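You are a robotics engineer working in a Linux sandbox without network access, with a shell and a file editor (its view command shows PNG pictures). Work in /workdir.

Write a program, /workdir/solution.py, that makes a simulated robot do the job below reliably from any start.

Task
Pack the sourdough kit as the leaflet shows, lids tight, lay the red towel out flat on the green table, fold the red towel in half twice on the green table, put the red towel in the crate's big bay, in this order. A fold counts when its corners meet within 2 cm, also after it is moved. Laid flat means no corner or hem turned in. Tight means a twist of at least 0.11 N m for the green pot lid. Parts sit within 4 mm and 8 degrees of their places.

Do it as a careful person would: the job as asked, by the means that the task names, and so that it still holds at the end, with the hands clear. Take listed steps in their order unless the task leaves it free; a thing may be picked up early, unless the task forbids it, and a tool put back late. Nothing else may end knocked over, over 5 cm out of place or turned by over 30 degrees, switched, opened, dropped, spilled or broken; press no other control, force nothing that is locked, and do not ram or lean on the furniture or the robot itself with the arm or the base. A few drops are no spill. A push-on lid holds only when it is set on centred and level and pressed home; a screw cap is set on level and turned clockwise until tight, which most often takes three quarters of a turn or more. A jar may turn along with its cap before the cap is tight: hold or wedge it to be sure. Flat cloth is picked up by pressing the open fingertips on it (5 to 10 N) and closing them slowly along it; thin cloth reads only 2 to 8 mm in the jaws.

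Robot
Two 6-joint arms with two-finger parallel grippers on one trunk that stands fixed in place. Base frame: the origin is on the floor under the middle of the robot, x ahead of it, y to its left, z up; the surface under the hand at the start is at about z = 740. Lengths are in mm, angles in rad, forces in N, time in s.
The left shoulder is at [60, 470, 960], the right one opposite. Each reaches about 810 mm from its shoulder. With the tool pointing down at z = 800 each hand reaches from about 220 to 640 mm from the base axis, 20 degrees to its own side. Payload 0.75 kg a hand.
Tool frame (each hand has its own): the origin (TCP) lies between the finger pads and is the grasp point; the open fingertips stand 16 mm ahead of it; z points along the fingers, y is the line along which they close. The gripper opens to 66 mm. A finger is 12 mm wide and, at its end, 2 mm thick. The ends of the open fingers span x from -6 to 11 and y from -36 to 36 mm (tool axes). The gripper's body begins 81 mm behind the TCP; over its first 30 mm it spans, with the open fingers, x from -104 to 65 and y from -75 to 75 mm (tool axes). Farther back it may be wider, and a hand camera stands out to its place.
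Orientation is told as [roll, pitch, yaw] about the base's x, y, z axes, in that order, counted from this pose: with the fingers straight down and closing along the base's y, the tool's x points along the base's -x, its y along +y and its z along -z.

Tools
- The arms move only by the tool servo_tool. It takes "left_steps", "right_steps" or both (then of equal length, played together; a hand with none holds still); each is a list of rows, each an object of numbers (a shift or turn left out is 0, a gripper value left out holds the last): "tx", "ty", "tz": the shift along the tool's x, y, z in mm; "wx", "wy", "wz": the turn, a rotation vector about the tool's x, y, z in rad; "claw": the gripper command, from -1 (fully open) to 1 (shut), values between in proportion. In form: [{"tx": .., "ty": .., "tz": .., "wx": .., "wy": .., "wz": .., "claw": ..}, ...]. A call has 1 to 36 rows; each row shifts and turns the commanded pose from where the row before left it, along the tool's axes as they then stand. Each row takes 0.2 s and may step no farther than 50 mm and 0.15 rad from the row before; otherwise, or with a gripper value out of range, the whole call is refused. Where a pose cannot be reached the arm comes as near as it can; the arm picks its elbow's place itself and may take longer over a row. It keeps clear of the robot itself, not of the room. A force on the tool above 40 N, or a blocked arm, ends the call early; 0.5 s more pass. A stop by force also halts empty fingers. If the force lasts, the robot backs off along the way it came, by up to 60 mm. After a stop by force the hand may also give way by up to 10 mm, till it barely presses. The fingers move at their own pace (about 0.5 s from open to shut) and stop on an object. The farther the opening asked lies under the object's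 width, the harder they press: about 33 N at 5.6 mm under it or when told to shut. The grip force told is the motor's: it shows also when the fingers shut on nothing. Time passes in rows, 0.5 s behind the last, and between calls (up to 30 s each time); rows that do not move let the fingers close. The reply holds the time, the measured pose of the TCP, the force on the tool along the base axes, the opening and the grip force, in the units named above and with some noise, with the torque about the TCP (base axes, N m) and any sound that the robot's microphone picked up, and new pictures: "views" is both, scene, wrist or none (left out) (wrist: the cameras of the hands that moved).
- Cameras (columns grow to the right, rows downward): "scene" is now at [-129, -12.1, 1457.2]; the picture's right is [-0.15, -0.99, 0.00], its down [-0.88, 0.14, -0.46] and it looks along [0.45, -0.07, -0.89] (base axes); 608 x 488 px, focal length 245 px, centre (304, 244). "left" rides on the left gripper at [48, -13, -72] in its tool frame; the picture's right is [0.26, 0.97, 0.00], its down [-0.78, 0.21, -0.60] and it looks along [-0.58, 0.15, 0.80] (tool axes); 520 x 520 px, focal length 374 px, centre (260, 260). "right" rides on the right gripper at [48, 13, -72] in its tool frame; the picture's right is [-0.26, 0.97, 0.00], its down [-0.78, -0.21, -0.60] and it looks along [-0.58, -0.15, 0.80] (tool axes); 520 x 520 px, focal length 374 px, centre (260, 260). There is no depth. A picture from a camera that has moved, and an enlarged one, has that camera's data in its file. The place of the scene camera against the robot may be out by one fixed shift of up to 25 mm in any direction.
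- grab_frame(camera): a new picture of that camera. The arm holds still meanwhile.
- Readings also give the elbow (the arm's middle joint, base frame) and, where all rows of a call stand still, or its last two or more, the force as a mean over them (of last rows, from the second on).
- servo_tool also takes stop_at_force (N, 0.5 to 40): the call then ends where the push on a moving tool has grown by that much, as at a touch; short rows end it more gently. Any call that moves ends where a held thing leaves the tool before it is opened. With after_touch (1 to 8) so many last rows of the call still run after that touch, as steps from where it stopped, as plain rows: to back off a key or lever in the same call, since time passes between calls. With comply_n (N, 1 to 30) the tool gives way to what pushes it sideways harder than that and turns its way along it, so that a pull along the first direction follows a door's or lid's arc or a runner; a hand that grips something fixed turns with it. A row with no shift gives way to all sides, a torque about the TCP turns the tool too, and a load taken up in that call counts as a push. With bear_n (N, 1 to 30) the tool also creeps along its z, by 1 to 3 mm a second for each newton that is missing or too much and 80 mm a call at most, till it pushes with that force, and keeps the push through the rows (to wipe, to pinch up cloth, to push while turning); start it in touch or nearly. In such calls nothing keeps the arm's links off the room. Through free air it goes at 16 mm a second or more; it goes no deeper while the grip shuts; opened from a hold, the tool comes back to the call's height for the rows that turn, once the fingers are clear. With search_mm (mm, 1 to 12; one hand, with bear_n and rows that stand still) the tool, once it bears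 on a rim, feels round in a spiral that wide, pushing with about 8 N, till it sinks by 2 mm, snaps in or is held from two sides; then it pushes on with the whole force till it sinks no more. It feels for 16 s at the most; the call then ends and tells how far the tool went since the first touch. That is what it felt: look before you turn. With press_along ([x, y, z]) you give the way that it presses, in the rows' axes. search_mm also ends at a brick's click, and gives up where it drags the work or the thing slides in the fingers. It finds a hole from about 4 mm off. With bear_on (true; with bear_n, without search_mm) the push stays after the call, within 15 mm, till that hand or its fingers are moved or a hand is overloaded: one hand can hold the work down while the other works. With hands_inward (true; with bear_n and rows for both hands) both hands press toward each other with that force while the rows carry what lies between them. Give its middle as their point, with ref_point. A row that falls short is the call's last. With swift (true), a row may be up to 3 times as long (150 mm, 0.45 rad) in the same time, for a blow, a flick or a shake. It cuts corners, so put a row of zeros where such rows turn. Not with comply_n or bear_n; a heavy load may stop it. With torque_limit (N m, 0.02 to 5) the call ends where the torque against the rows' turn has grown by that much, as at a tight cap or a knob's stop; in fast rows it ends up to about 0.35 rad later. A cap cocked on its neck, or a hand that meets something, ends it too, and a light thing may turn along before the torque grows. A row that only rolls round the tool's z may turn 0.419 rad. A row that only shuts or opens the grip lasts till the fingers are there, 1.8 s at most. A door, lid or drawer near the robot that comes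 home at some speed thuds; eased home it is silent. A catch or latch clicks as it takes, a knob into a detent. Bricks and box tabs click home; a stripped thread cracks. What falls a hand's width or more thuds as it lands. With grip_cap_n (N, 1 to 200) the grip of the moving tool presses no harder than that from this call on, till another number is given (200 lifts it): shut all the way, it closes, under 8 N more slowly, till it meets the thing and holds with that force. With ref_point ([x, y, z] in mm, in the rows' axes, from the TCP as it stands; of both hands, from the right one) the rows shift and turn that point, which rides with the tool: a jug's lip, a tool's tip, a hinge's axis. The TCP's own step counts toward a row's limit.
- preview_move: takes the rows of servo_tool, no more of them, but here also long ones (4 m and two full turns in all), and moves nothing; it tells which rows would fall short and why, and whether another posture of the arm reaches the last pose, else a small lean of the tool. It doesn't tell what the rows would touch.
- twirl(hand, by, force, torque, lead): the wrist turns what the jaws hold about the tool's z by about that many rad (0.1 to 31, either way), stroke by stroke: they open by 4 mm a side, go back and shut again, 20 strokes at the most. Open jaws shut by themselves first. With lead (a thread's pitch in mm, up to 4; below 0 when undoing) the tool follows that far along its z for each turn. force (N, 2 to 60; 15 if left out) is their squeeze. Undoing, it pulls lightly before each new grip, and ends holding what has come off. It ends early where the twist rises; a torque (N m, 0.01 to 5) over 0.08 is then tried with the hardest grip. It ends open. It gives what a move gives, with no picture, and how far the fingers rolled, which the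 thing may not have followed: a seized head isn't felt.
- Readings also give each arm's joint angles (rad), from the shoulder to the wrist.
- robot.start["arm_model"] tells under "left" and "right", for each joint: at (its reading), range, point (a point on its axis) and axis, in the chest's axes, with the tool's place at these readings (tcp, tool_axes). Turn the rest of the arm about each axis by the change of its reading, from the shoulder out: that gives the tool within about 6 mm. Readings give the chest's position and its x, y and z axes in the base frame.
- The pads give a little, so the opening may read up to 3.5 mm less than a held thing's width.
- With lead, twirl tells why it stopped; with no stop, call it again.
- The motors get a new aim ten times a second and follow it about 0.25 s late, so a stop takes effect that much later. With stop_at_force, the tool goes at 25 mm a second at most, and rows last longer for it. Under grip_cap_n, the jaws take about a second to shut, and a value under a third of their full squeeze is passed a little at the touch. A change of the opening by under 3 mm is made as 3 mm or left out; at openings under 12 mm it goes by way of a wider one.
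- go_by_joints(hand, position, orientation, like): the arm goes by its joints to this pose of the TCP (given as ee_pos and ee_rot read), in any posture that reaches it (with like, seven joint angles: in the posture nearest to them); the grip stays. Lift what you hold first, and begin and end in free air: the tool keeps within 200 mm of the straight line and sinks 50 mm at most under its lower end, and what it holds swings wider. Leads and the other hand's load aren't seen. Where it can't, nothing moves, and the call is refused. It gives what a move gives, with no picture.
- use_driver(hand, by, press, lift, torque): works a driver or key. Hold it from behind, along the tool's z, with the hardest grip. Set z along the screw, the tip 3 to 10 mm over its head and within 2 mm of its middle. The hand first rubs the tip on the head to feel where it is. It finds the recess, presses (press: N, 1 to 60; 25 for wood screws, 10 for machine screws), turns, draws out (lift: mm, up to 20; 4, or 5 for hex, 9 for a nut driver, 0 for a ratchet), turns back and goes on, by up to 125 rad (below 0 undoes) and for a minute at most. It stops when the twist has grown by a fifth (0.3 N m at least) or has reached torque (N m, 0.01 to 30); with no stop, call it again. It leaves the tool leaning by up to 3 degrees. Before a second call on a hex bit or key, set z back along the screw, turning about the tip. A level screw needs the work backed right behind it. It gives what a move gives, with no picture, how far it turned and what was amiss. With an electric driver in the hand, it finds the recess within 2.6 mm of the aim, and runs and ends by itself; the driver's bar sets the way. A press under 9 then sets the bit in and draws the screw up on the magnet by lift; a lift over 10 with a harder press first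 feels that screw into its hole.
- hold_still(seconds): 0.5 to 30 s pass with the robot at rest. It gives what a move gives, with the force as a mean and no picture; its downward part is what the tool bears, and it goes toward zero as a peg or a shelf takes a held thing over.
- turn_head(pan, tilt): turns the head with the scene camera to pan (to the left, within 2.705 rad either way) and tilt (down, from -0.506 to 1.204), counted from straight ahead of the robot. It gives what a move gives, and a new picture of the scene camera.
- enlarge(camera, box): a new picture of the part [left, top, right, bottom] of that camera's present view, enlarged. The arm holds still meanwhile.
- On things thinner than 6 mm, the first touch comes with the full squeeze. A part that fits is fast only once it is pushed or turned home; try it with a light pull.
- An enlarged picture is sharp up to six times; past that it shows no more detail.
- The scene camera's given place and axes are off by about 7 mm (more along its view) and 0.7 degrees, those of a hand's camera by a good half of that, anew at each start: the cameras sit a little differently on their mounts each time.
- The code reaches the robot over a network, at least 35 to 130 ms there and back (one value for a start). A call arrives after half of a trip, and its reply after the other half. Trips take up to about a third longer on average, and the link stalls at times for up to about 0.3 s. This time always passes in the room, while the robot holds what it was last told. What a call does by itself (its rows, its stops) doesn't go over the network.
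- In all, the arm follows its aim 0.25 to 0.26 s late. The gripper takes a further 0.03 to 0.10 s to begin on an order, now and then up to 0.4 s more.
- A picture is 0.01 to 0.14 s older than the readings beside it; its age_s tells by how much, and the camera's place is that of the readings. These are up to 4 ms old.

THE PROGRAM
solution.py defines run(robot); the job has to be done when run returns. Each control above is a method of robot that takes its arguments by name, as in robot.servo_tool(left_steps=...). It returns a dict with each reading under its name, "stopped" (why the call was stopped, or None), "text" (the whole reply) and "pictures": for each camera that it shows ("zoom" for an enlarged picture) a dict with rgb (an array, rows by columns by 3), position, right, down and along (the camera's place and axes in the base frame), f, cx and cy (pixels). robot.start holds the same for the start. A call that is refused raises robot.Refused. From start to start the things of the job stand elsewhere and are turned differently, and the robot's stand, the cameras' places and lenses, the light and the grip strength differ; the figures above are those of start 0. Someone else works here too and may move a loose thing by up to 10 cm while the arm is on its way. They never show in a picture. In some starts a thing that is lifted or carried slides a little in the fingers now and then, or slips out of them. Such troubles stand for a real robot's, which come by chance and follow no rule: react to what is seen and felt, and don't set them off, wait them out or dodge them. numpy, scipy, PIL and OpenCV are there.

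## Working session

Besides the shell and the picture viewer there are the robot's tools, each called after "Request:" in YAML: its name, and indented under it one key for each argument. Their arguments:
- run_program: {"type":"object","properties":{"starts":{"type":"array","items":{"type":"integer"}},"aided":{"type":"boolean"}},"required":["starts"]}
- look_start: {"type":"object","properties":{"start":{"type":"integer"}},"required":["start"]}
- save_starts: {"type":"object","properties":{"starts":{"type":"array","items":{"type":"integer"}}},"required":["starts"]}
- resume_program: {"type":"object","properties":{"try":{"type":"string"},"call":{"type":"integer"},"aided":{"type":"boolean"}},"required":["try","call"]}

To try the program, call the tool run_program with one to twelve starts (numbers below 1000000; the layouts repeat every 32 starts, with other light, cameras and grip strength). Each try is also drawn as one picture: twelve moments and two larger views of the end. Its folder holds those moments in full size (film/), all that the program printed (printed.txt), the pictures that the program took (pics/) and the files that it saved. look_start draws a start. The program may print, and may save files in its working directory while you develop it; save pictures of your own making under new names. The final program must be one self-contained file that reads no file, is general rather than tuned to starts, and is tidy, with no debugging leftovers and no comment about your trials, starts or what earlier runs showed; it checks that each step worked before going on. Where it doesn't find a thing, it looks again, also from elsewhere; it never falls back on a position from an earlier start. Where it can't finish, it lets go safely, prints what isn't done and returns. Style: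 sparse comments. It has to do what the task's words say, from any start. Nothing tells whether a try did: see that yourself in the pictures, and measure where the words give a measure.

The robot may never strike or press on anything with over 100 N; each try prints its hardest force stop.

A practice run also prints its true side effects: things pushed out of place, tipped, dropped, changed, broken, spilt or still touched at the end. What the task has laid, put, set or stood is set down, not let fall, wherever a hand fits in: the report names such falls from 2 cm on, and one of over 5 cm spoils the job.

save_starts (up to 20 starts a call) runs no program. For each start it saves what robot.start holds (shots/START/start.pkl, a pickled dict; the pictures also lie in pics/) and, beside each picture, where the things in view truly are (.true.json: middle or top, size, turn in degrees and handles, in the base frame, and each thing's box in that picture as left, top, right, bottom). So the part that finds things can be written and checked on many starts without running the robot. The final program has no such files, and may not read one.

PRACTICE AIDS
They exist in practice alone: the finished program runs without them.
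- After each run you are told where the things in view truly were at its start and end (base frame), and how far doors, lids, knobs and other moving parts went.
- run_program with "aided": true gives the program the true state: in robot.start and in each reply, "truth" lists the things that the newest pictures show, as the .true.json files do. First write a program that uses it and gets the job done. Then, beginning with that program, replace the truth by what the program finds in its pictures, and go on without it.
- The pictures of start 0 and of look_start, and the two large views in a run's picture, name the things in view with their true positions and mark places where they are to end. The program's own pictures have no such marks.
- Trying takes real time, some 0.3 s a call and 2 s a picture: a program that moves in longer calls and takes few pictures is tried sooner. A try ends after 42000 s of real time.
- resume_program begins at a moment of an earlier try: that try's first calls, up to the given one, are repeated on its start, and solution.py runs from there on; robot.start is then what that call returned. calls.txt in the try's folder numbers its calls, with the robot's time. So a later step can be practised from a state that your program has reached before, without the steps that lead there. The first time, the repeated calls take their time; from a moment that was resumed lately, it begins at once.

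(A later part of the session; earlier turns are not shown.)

```bash
cd /workdir && cat src/55_plan.py; for f in dev/x9.py dev/x10.py dev/mock.py dev/h4.py dev/dbg.py ck.py build.py dev/x2.py dev/ident.py; do echo "=== $f"; cat $f | cut -c1-260; done
```

```text
# ---------------------------------------------------------------- keeping clear

PLATE = 200, 833  # front edge and top of the plate that bears the arms
BODY = np.array([[x, y, -81.0] for x in np.linspace(-104, 65, 13) for y in np.linspace(-75, 75, 11)
                 if abs(x) < 50 or abs(y) < 40]
                + [[65, y, z] for z in np.linspace(-72, -150, 6) for y in np.linspace(-45, 45, 7)])


def hand_points(opening):
    fingers = [[x, side * (opening / 2 + y), TIP[2] - d] for d in range(0, 97, 8) for side in (-1, 1)
               for x in np.linspace(-3 - .353 * d, 10 + .196 * d, 3 + d // 30) for y in (.095 * d, 2 + .445 * d)]
    return np.vstack([fingers, BODY])


def reaching(arm, point, R, least=0, toward=None):
    """The pose with the fingertips at the point and the axes R leant outward by as nearly least degrees as will do."""
    axis, options = np.cross(heading(arm.radial(point) if toward is None else toward), Z), []
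    for lean in sorted(range(0, 85, 2), key=lambda lean: abs(lean - least)):
        T = pose(point, spin(lean * DEG * axis) @ R) @ pose(-TIP)
        options.append((arm.strain(T), T))
        if options[-1][0] < 0.6:
            break
    return min(options, key=first)[1]


def slanted(T, point):
    """The pose leant a little more about that point of the tool."""
    return pose(carry(T, point), spin(9 * DEG * unit(np.cross(T[:3, 2], Z))) @ T[:3, :3]) @ pose(-point)


class Relief:
    """How high things stand on the table, widened by margins of -1 to 4 cells; the first leaves out the soft towel."""

    def __init__(self, scene, *without):
        hard = TABLE + scene.leaflet
        hard[GRID[..., 0] < PLATE[0]] = PLATE[1]
        for thing in scene.known:
            if thing not in without:
                for corners in thing.corners():
                    corners = carry(thing.T, corners)
                    hard = np.maximum(hard, footprint(corners) * np.float32(corners[:, 2].max()))
        self.rig, self.heights = scene.rig, hard if 'towel' in without else np.maximum(hard, TABLE + scene.towel)
        self.maps = np.array([cv2.erode(hard, disk(1))] + [cv2.dilate(self.heights, disk(margin)) for margin in range(5)])

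    def depths(self, points):
        """How deep the points reach into the relief, for each margin."""
        i, j = cells(points).T
        return (self.maps[:, i, j] - points[:, 2]).max(1)

    def cost(self, arm, T, points, rise=80):
        """How awkward and how tight the pose is; about 40 at the limit of what can be done."""
        strain = max(arm.strain(T), arm.strain(shifted(T, rise * Z)))
        if strain > 1:
            return np.inf
        depths, q = self.depths(carry(T, points)), arm.joints(T)
        return (np.inf if depths[0] > 0 else
                np.clip(depths[1:], 0, 8) @ (6, 2, 1, .5, .3) + 40 * strain ** 3 + 2 * abs(q[3]) + 1.5 * q[5] ** 2)

    def best_pose(self, arm, part, place, hold, play):
        """The cost and the tool pose of the best way to have the part, held so, at that place, with play for the fingers."""
        points, best = hand_points(min(part.girth(hold) + play, OPEN)), (np.inf, None)
        for turn in range(part.turns):
            T = place @ pose(R=spin(2 * np.pi * turn / part.turns * Z)) @ inverse(hold)
            if abs(T[2, 1]) < 0.15:
                cramped = 0 if part.is_round else 100 * max(arm.strain(slanted(T, TIP)) - 0.85, 0)
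                best = min(best, (self.cost(arm, T, points) + cramped, T), key=first)
        return best

    def route(self, arm, goal):
        """Up, across over everything and down to the goal."""
        points, path = hand_points(arm.width), [arm.tool]
        if arm.load:
            points = np.vstack([points] + [carry(arm.hold, corners) for corners in arm.load.corners()])
        top = max(T[2, 3] + self.depths(carry(T, points))[-1] for T in path + arm.path(goal, 60)) + 15
        if not arm.load and norm(arm.miss(goal)[:2]) > 40:
            top = max(top, TABLE + 95)
        for T in [shifted(T, (top - T[2, 3]) * Z) for T in (arm.tool, goal) if T[2, 3] < top] + [goal]:
            path += arm.path(T, start=path[-1])
        return path[1:]

    def travel(self, goals, rest=2):
        for _ in range(3):
            self.rig.follow({arm: self.route(arm, goal) for arm, goal in goals.items()}, rest)
            for arm in goals:
                arm.check_load()
            if all(norm(arm.miss(goal)) < 12 for arm, goal in goals.items()):
                return
        raise Trouble('an arm is held up')
=== dev/x9.py
def run(robot):
    rig, s, more = restore(robot); f = Folder(rig, s); p = Packer(rig, s)
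    s.pots, s.lids, s.packed = [], [], [s.scraper, s.brush]
    if DBG['offline']: s.survey = lambda *a: None
    def fetch():
        if DBG['offline']: s.crate.T = standing((410, -228), 0.1)
        else: s.survey(); p.fetch_crate()
    for step in (f.flatten, lambda: f.iron(f.look()), f.fold_lengthwise, f.fold_across, fetch, f.stow):
        try: step()
        except Trouble as e: log('TROUBLE', e)
=== dev/x10.py
def run(robot):
    rig, s, more = restore(robot); f = Folder(rig, s)
    s.pots, s.lids, s.parts, s.packed = [], [], [], []
    def plan(outline, deeper):
        left, right = (tip.point for tip in outline.near_tips())
        along = (26 + deeper) * unit(left - right)
        return left + np.cross(along, Z) - along, right + np.cross(along, Z) + along
    d = f.lift(Drape(f.hands, SHORT - 44, True, 45 * DEG), plan)
    rel(rig, 'lifted')
    rig.call('hold_still', seconds=2); rel(rig, 'wait2')
    rig.call('hold_still', seconds=5); rel(rig, 'wait7')
    d.sweep(f.origin, 0, (130, 420), rest=6); rel(rig, 'centre')
    jerk(rig, [k * 90 * Z for k in (1, -1, 1, -1, 1, -1, 0, 0, 0, 0, 0)]); rel(rig, 'bounce')
    jerk(rig, [k * X for k in (30, -60, 60, -60, 50, -40, 30, -20, 10, 0, 0, 0, 0, 0, 0)]); rel(rig, 'shake')
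    jerk(rig, [k * X for k in (70, -140, 140, -140, 110, -80, 60, -40, 20, 0, 0, 0, 0, 0, 0)]); rel(rig, 'shake2')
    rig.call('hold_still', seconds=2); rel(rig, 'wait')
=== dev/mock.py
# crude towel mock: catches Python errors and reach problems.  usage: mock.py ckfile [seed]
exec(open('/workdir/dev/lib.py').read())
import base64,zlib
class Mock:
    class Refused(Exception): pass
    def __init__(s,st,seed):
        s.cmd={a['side']:a['command'].copy() for a in st['arms']}; s.w={'left':66.,'right':66.}; s.pin={}; s.q={}; s.t=0; s.rig=None
        n,m=13,15; s.U=np.stack(np.meshgrid(np.linspace(0,SHORT,n),np.linspace(0,LONG,m),indexing='ij'),-1).reshape(-1,2); I=np.arange(n*m).reshape(n,m)
        s.Q=np.stack([I[:-1,:-1],I[1:,:-1],I[1:,1:],I[:-1,1:]],-1).reshape(-1,4); s.E=[]
        for p in (0,1): s.E+=[(I[p:-1:2].ravel(),I[p+1::2].ravel(),1),(I[:,p:-1:2].ravel(),I[:,p+1::2].ravel(),1),(I[p:-1:2,:-1].ravel(),I[p+1::2,1:].ravel(),.5),(I[p:-1:2,1:].ravel(),I[p+1::2,:-1].ravel(),.5)]
        r=np.random.default_rng(seed); P=s.U-s.U.mean(0)
        for k in range(3*(seed>0)):
            h=heading(r.uniform(0,7))[:2]; d=(P-P.mean(0))@h-r.uniform(10,50); P=P-2*np.maximum(d,0)[:,None]*h
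        s.P=np.c_[P-P.mean(0)+(450,40),np.full(len(P),741.)]; s.start=s.reply()
    def tip(s,h):
        a=getattr(s.rig,h); return carry(a.true(backward(a.shoulder,s.read[h]),a.errors),TIP)
    def reply(s):
        s.read={}
        for h,T in s.cmd.items():
            sh=np.array([60,470 if h=='left' else -470,960.]); q=backward(sh,T); w=weight_moments(q); q=q+2.9*w/1000; fr=np.array([4,3.6+1.15*abs(w[1]),7,2.2,1.8,5])/1000; s.q[h]=np.clip(s.q.get(h,q),q-fr,q+fr); s.read[h]=forward(sh,s.q[h])[0]
            if norm(wrist(T)-sh)>612: print('  OUT OF REACH',h,T[:3,3],norm(wrist(T)-sh))
            if s.rig: s.read[h]=shifted(s.read[h],max(742-s.tip(h)[2],0)*Z)
        if len(s.pin)==2:
            d=s.tip('left')-s.tip('right'); e=max(norm(d)-norm(s.U[s.pin['left']]-s.U[s.pin['right']]),0)/2*unit(d)
            s.read={'left':shifted(s.read['left'],-e),'right':shifted(s.read['right'],e)}
        r={'stopped':None,'time_s':s.t,'pictures':{}}
        for h,T in s.read.items(): r.update({h+'_ee_pos':T[:3,3],h+'_ee_rot':Rotation.from_matrix(T[:3,:3]@downward(0).T).as_euler('xyz'),h+'_grip_width':s.w[h],h+'_ft_force':[0,0,0],h+'_ft_torque':[0,0,0]})
        return r
    def close(s):
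        A=[getattr(s.rig,h) for h in s.cmd]; T=[a.true(backward(a.shoulder,s.read[a.side]),a.errors) for a in A]
        s.near=min(s.near,cKDTree(limb(A[0],T[0])).query(limb(A[1],T[1]))[0].min()); s.hard=np.maximum(s.hard,[a.strain(t) for a,t in zip(A,T)])
    def hold_still(s,seconds): return s.reply()
    def servo_tool(s,left_steps=(),right_steps=(),**k):
        assert 0<max(len(left_steps),len(right_steps))<=36 and (not left_steps or not right_steps or len(left_steps)==len(right_steps))
        s.near,s.hard=999,0
        for rows in itertools.zip_longest(left_steps,right_steps,fillvalue={}):
            old={h:s.tip(h) for h in s.cmd}; s.t+=.2
            for h,row in zip(('left','right'),rows):
                s.cmd[h]=s.cmd[h]@nudged(pose(),np.array([row.get(x,0) for x in ROW_KEYS],float))
                if 'claw' in row:
                    assert abs(row['claw'])<=1; s.w[h]=(1-row['claw'])*33
                    if s.w[h]>8: s.pin.pop(h,None)
                    elif s.w[h]<1:
                        d=norm(s.P-old[h],axis=1)
                        if d.min()<24: s.pin[h]=d.argmin(); s.w[h]=2.5
            s.reply(); s.close(); new={h:s.tip(h) for h in s.cmd}
            for f in np.linspace(0,1,13)[1:] if s.pin else ():
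                P0=s.P.copy(); s.P[:,2]-=4
                for _ in range(4):
                    for a,b,k in s.E:
                        d=s.P[b]-s.P[a]; l=norm(d,axis=1)[:,None]+1e-6; c=d*(1-norm(s.U[b]-s.U[a],axis=1)[:,None]/l)*k/2; s.P[a]+=c; s.P[b]-=c
                    low=s.P[:,2]<741.5; s.P[low]+=.3*(P0[low]-s.P[low])*(1,1,0)
                    for h,i in s.pin.items():
                        p=old[h]+f*(new[h]-old[h]); d=s.P-p; s.P=p+d*np.minimum(norm(s.U-s.U[i],axis=1)/(norm(d,axis=1)+1e-6),1)[:,None]
                    s.P[:,2]=np.maximum(s.P[:,2],741)
        s.t+=.6
        if s.near<40 or max(s.hard)>.75: print('   near %.0f strain'%s.near,s.hard)
        return s.reply()
    def enlarge(s,camera,box):
        H=s.rig.head; k=H.size[0]/(box[2]-box[0]); c=(H.centre+.5-box[:2])*k; I=np.zeros((488,608,3),np.uint8); I[:]=80,105,89
        d=(s.P-H.eye)@H.T[:3,:3]; u=d[:,:2]/d[:,2:]*H.f*k+c-.5
        for q in s.Q: cv2.fillConvexPoly(I,cv2.convexHull(np.int32(u[q]*8)),(150,55,45),8,3)
        return {'pictures':{'zoom':{'rgb':I,'f':H.f*k,'cx':c[0],'cy':c[1]}}}
st=pickle.load(open(sys.argv[1],'rb')); st['more']['name']='mock'; STATE=base64.b64encode(zlib.compress(pickle.dumps({0:st})))
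exec(open(sys.argv[3]).read()); snap=checkpoint=lambda *a,**k:None
def show_outline(v,o): print("  look %.2f %.0f"%(o.area,o.flaw()),o.sides,np.int32(o.corners[:,:2]).tolist())
Outline.stripe_depths=lambda s,a,b:np.full(14,34.)
robot=Mock(st,int(sys.argv[2])); _restore=restore
def restore(robot):
    r=_restore(robot); robot.rig=r[0]; return r
run(robot); print('time',robot.t)
=== dev/h4.py
def rel(rig, tag, pic=True):
    if pic: snap(rig, tag)
    t = DBG['truth'].get('red towel')
    if not t: return
    C = np.array(t['own_corners']) + DBG.get('gauge', 0); a, b = (arm.tip for arm in rig.arms)
    u = unit((a - b) * [1, 1, 0]); mid = (a + b) / 2
    log('REL', tag, ' '.join('%d,%d,%d' % tuple(x) for x in np.c_[(C - mid) @ u, (C - mid) @ np.cross(u, Z), mid[2] - C[:, 2]]))
def jerk(rig, steps):
    r = rig.call('servo_tool', swift=True, **{arm.side + '_steps': [dict(zip(ROW_KEYS, map(float, arm.command[:3, :3].T @ s))) for s in steps] for arm in rig.arms})
    log('jerk', r['stopped'], [arm.width for arm in rig.arms])
    if r['stopped']:
        for arm in rig.arms: arm.resync()
=== dev/dbg.py
def draw(view, things, others=(), scale=1):
    I = cv2.resize(np.uint8(view.rgb[..., ::-1] * (0.6 + 0.4 * view.clear[..., None])), None, fx=scale, fy=scale, interpolation=cv2.INTER_CUBIC)
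    for t in things:
        if t.T is None: continue
        P, u, n = trace(view, t, others)
        if len(P) < 2: continue
        o, s = probe(view, t.tint, u, n, 2)
        for a, oo, ss in zip(u, o, s):
            cv2.circle(I, tuple(int(x) for x in ((a + .5) * scale - .5) * 16), 14, (255, 255, 0) if ss > .3 and abs(oo) < 1.5 else (0, 0, 255), -1, cv2.LINE_AA, 4)
    return I


import sys as _sys, pickle as _pickle, time as _time, os as _os
np.set_printoptions(precision=1, suppress=True, linewidth=220)
DBG = {'n': 0, 'truth': {}, 't': 0, 'out': None, 'log': None, 'offline': False, 't0': _time.time()}
TRUE_NAMES = {'crate': 'sourdough kit crate', 'green pot': 'starter pot', 'yellow pot': 'flour pot', 'purple pot': 'seed pot', 'blue pot': 'salt pot', 'brush': 'round flour brush',
              'scraper': 'small bowl scraper', 'green lid': 'green pot lid', 'yellow lid': 'yellow pot lid', 'purple lid': 'purple pot lid', 'blue lid': 'blue pot lid'}
def tw(g): return g * [1, 1, 1, 1 / DEG, 1 / DEG, 1 / DEG]
def log(*a):
    if DBG['offline']: return print(*a)
    if DBG['out'] is None: DBG['out'] = open('out.txt', 'w', buffering=1)
    print(f"{DBG['n']} {DBG['t']:.0f}s", *a, file=DBG['out'])
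def record(name, k, r):
    DBG['n'] += 1; DBG['t'] = r.get('time_s', DBG['t'])
    for t in r.get('truth') or []: DBG['truth'][t['name']] = t
    if DBG['offline']: return
    if DBG['log'] is None: DBG['log'] = open('log.pkl', 'wb')
    _pickle.dump((name, k, {a: b for a, b in r.items() if a != 'pictures'}, _time.time() - DBG['t0']), DBG['log']); DBG['log'].flush()
    odd = {a: b for a, b in r.items() if not a.startswith(('left_', 'right_', 'chest', 'head')) and 'joints allow' not in a and 'times; it has' not in a and a != 'taken' and not a.startswith(('stops so', 'stopped in')) and a not in ('pictures', 'text', 'truth'
    if odd: log('  !', name, odd)
def show(tag, view, things=(), others=()):
    if not DBG['offline']: cv2.imwrite(f"d{DBG['n']:04d}_{tag}.jpg", draw(view, things, others))
def truth(thing, raw=False):
    t = DBG['truth'].get(TRUE_NAMES.get(thing.name, thing.name))
    if raw: return log('  RAW', t)
    if t and thing.T is not None:
        log('  TRUE', thing.name, t['centre'], 'tilt', t['tilt'], 'yaw', t['yaw'], 'est-true', thing.middle - t['centre'] - DBG.get('gauge', 0), 'tilt %.1f' % (tilt(thing.T) / DEG), 'yaw %.1f' % (bearing(thing.T[:3, 0]) / DEG), {k: v for k, v in t.items() if k
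def gauge(scene):
    t = DBG['truth'].get('green table')
    if t: DBG['gauge'] = scene.table.foot - t['top']; log('gauge', DBG['gauge'])
def seated(packer, part):
    t = DBG['truth'].get(TRUE_NAMES.get(part.name, part.name)); c = DBG['truth'].get('sourdough kit crate')
    if t and c:
        C = standing(c['centre'], bearing(packer.scene.crate.T[:3, 0]))
        log('  SEAT', part.name, np.array(t['centre']) - carry(C @ part.seat, part.height / 2 * Z), 'tilt', t['tilt'], 'yaw', t['yaw'], 'z', t['foot_top_z'], 'crate', c['centre'][:2], c['yaw'], 'F', packer.rig.reply['right_ft_force'])
def snap(rig, tag, cams=()):
    if DBG['offline']: return
    u = rig.head.project(np.array([470, 60, 830.]))
    rgb = rig.call('enlarge', camera='scene', box=[u[0] - 115, u[1] - 92, u[0] + 115, u[1] + 92])['pictures']['zoom']['rgb']
    cv2.imwrite(f"s{DBG['n']:04d}_{tag}.jpg", np.asarray(rgb)[..., ::-1])
    cloth(tag)
    for c in cams:
        cv2.imwrite(f"s{DBG['n']:04d}_{tag}_{c}.jpg", np.asarray(rig.call('grab_frame', camera=c)['pictures'][c]['rgb'])[..., ::-1])
def cloth(tag=''):
    t = DBG['truth'].get('red towel')
    if t: log('  CLOTH', tag, np.int32(t['own_corners']).tolist(), t['lies_open'], t['top_z'], {k: v for k, v in t.items() if k not in ('name', 'centre', 'corners', 'own_corners', 'lies_open', 'top_z', 'box')})
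def show_outline(view, o):
    if DBG['offline']: return
    I = np.uint8(view.rgb[..., ::-1]).copy()
    for p in view.project(o.points[::3]): cv2.circle(I, tuple(map(int, p)), 1, (255, 255, 0), -1)
    for t in o.tips:
        a, b = view.project(np.array([t.point, t.point + 25 * t.out]))
        cv2.line(I, tuple(map(int, a)), tuple(map(int, b)), (0, 255, 255), 2); cv2.putText(I, '%.0f' % (t.angle / DEG), tuple(map(int, b)), 0, .7, (0, 255, 255), 2)
        if t.hem is not None: cv2.line(I, tuple(map(int, a)), tuple(map(int, view.project(t.point + 45 * t.hem))), (255, 0, 0), 3)
    I = cv2.copyMakeBorder(I, 0, 0, 0, max(660 - I.shape[1], 0), 0)
    x = int(np.clip(view.project(o.points).mean(0)[0] - 330, 0, I.shape[1] - 660))
    cv2.imwrite(f"s{DBG['n']:04d}_look.jpg", I[:, x:x + 660])
    log('  look', 'area %.3f flaw %.1f' % (o.area, o.flaw()), o.sides, np.int32(o.corners[:, :2]).tolist(), [(np.int32(t.point[:2]).tolist(), int(t.angle / DEG)) for t in o.tips]); cloth()
    _pickle.dump((cv2.imencode('.png', np.uint8(view.rgb + .5))[1], view.T, view.f, view.centre + .5, DBG['truth'].get('red towel'), DBG.get('gauge')), open(f"v{DBG['n']:04d}.pkl", 'wb'))
def checkpoint(scene, tag, **more):
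    rig = scene.rig
    st = dict(arms=[{k: v for k, v in vars(a).items() if k not in ('rig', 'load')} for a in rig.arms], head=(rig.head.T, rig.head.f, rig.head.centre + .5, rig.head.size),
              things={t.name: t.T for t in [scene.table, scene.crate, scene.rest] + scene.parts}, packed=[t.name for t in scene.packed], towel=scene.towel, leaflet=scene.leaflet, more=more, gauge=DBG.get('gauge', 0))
    _pickle.dump(st, open(f"ck_{DBG['n']:04d}_{tag}.pkl", 'wb')); log('CHECKPOINT', tag)
def restore(robot):
    import base64, zlib
    S = _pickle.loads(zlib.decompress(base64.b64decode(STATE)))
    now = robot.hold_still(seconds=0.5)['time_s']; st = S[min(S, key=lambda t: abs(t + 0.7 - now))]; log('RESUME', st['more']['name'], now)
    rig = Rig.__new__(Rig); rig.robot, rig.reply, rig.sounds = robot, robot.start, ''
    rig.arms = rig.left, rig.right = Arm.__new__(Arm), Arm.__new__(Arm)
    for a, d in zip(rig.arms, st['arms']): vars(a).update(d, rig=rig, load=None)
    T, f, c, size = st['head']; rig.head = View(np.zeros((size[1], size[0], 3)), T, f, c)
    rig.call('hold_still', seconds=0.5)
    s = Scene(rig)
    for t in [s.table, s.crate, s.rest] + s.parts: t.T = st['things'][t.name]
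    s.packed = [t for t in s.parts if t.name in st['packed']]; s.towel, s.leaflet = st['towel'], st['leaflet']; DBG['gauge'] = st['gauge']
    return rig, s, st['more']
=== ck.py
# ck.py rundir:call ... : states after those calls of the tries' own logs, keyed by the robot's time
import sys,zlib,base64
exec(open('/workdir/dev/lib.py').read())
S={}
for arg in sys.argv[1:]:
    d,n=arg.split(':'); n=int(n)
    f=max(f for f in glob.glob(f'runs/{d}/ck_*.pkl') if int(os.path.basename(f)[3:7])<=n); n0=int(os.path.basename(f)[3:7])
    st=pickle.load(open(f,'rb')); L=list(stream(d))
    for name,k,r,_ in L[n0:n]:
        for a in st['arms']:
            rows=k.get(a['side']+'_steps',[])
            for row in rows: a['command']=a['command']@nudged(pose(),np.array([row.get(x,0) for x in ROW_KEYS],float))
            if rows and ('bear_n' in k or r['stopped']): a['command']=reading(r,a['side']); a['bias']=np.zeros(6)
    t=[r['time_s'] for _,_,r,_ in L[:n] if 'time_s' in r][-1]; st['more']['name']=arg; S[t]=st; print(arg,t)
open('/workdir/dev/state.py','w').write('STATE = %r\n'%base64.b64encode(zlib.compress(pickle.dumps(S))))
=== build.py
import sys,glob,re
# build.py [final] [extra files...]
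args=sys.argv[1:]; final='final' in args; extra=[a for a in args if a.endswith('.py')]
out=next((a[2:] for a in args if a.startswith('o=')),'solution.py')
parts=[open(f).read().rstrip('\n') for f in sorted(glob.glob('/workdir/src/*.py'))]
s='\n\n\n'.join(parts)+'\n'
if final: s=''.join(l for l in s.splitlines(True) if '#DBG' not in l)
else: s+='\n\n'+open('/workdir/dev/dbg.py').read()+''.join('\n\n'+open(f).read() for f in extra)
open(out,'w').write(s); compile(s,out,'exec')
=== dev/x2.py
DROPS = {0: {'brush': ('free', 50, ''), 'green pot': ('bay', 0, 'right'), 'yellow lid': ('table', 0, '')},
         5: {'scraper': ('free', 0, ''), 'purple pot': ('free', 50, '')},
         13: {'yellow pot': ('towel', 0, ''), 'blue pot': ('deck', 0, 'right')},
         20: {'brush': ('bay', 50, 'right'), 'green pot': ('free', 50, '')}}
def run(robot):
    rig = Rig(robot); s = Scene(rig); p, f = Packer(rig, s), Folder(rig, s)
    n = identify(robot.start); DBG.update(cap=125 * 60, drops=DROPS.get(n, {}), gape=50.0 if n in (10, 24, 14, 5, 13) else 66.0); log('START', n, DBG['gape'])
    try:
        s.survey(); gauge(s); s.calibrate()
        if n in (1, 10, 19, 24, 25, 14): s.parts, s.pots, s.lids, p.set_rest_aside = [], [], [], lambda: None
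        else:
            if not attempt(p.pack): attempt(p.let_go); s.parts = list(s.packed)
            log('PACKED', [t.name for t in s.packed], 'real %.0f' % (_time.time() - DBG['t0'])); checkpoint(s, 'packed')
        for k in range(3):
            log('TOWEL', attempt(lambda: put_towel_away(s, p, f)), 'real %.0f' % (_time.time() - DBG['t0']))
            if _time.time() - DBG['t0'] > DBG['cap'] - 1500: break
        attempt(p.put_rest_back)
    except Cap: log('CAP')
=== dev/ident.py
STARTS = {0: [276, 86, 1070, 399, -216, 1014, -129, -12, 1457, 2449], 1: [464, 369, 983, 349, -44, 1018, -120, 9, 1465, 2760], 2: [364, 205, 1012, 328, -131, 1007, -124, -3, 1461, 2277], 3: [286, 40, 1076, 364, -279, 1003, -117, -4, 1468, 2683], 4: [360, 211, 
def identify(s):
    v = list(s['left_ee_pos']) + list(s['right_ee_pos']) + list(s['pictures']['scene']['position']) + [10 * s['pictures']['scene']['f']]
    return min(STARTS, key=lambda i: norm(np.subtract(STARTS[i], v)))
class Cap(BaseException): pass
_record = record
def record(*a):
    _record(*a)
    if _time.time() - DBG['t0'] > DBG.get('cap', 1e9): raise Cap
import traceback as _tb
def attempt(step):
    try: step(); return True
    except Exception: log('EXCEPTION', _tb.format_exc())
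_take = Packer.take
def take(self, arm, part, hold):
    ok = _take(self, arm, part, hold)
    where, lean, side = DBG.get('drops', {}).get(part.name, (None,) * 3)
    if ok and where and side in ('', arm.side):
        del DBG['drops'][part.name]; s = self.scene
        at = {'table': arm.tip * (1, 1, 0) + TABLE * Z, 'free': next(self.free_spots(Relief(s, part), 60), pose(arm.tip * (1, 1, 0) + TABLE * Z))[:3, 3], 'towel': GRID[s.towel > 0].mean(0) + 30 * Z, 'bay': carry(s.crate.T, 20 * Y), 'deck': carry(s.crate.T, [35
        T = reaching(arm, at + 95 * Z, downward(arm.radial(at)), min(180 - tilt(hold) / DEG + lean, 60))
        Relief(s, part).travel({arm: T})
        log('DROP', part.name, where, 'tilt %.0f' % (tilt(arm.tool @ arm.hold) / DEG))
        arm.grip(OPEN); arm.go(shifted(arm.tool, 30 * Z)); arm.grip(0); arm.check_load()
    return ok
Packer.take = take
```

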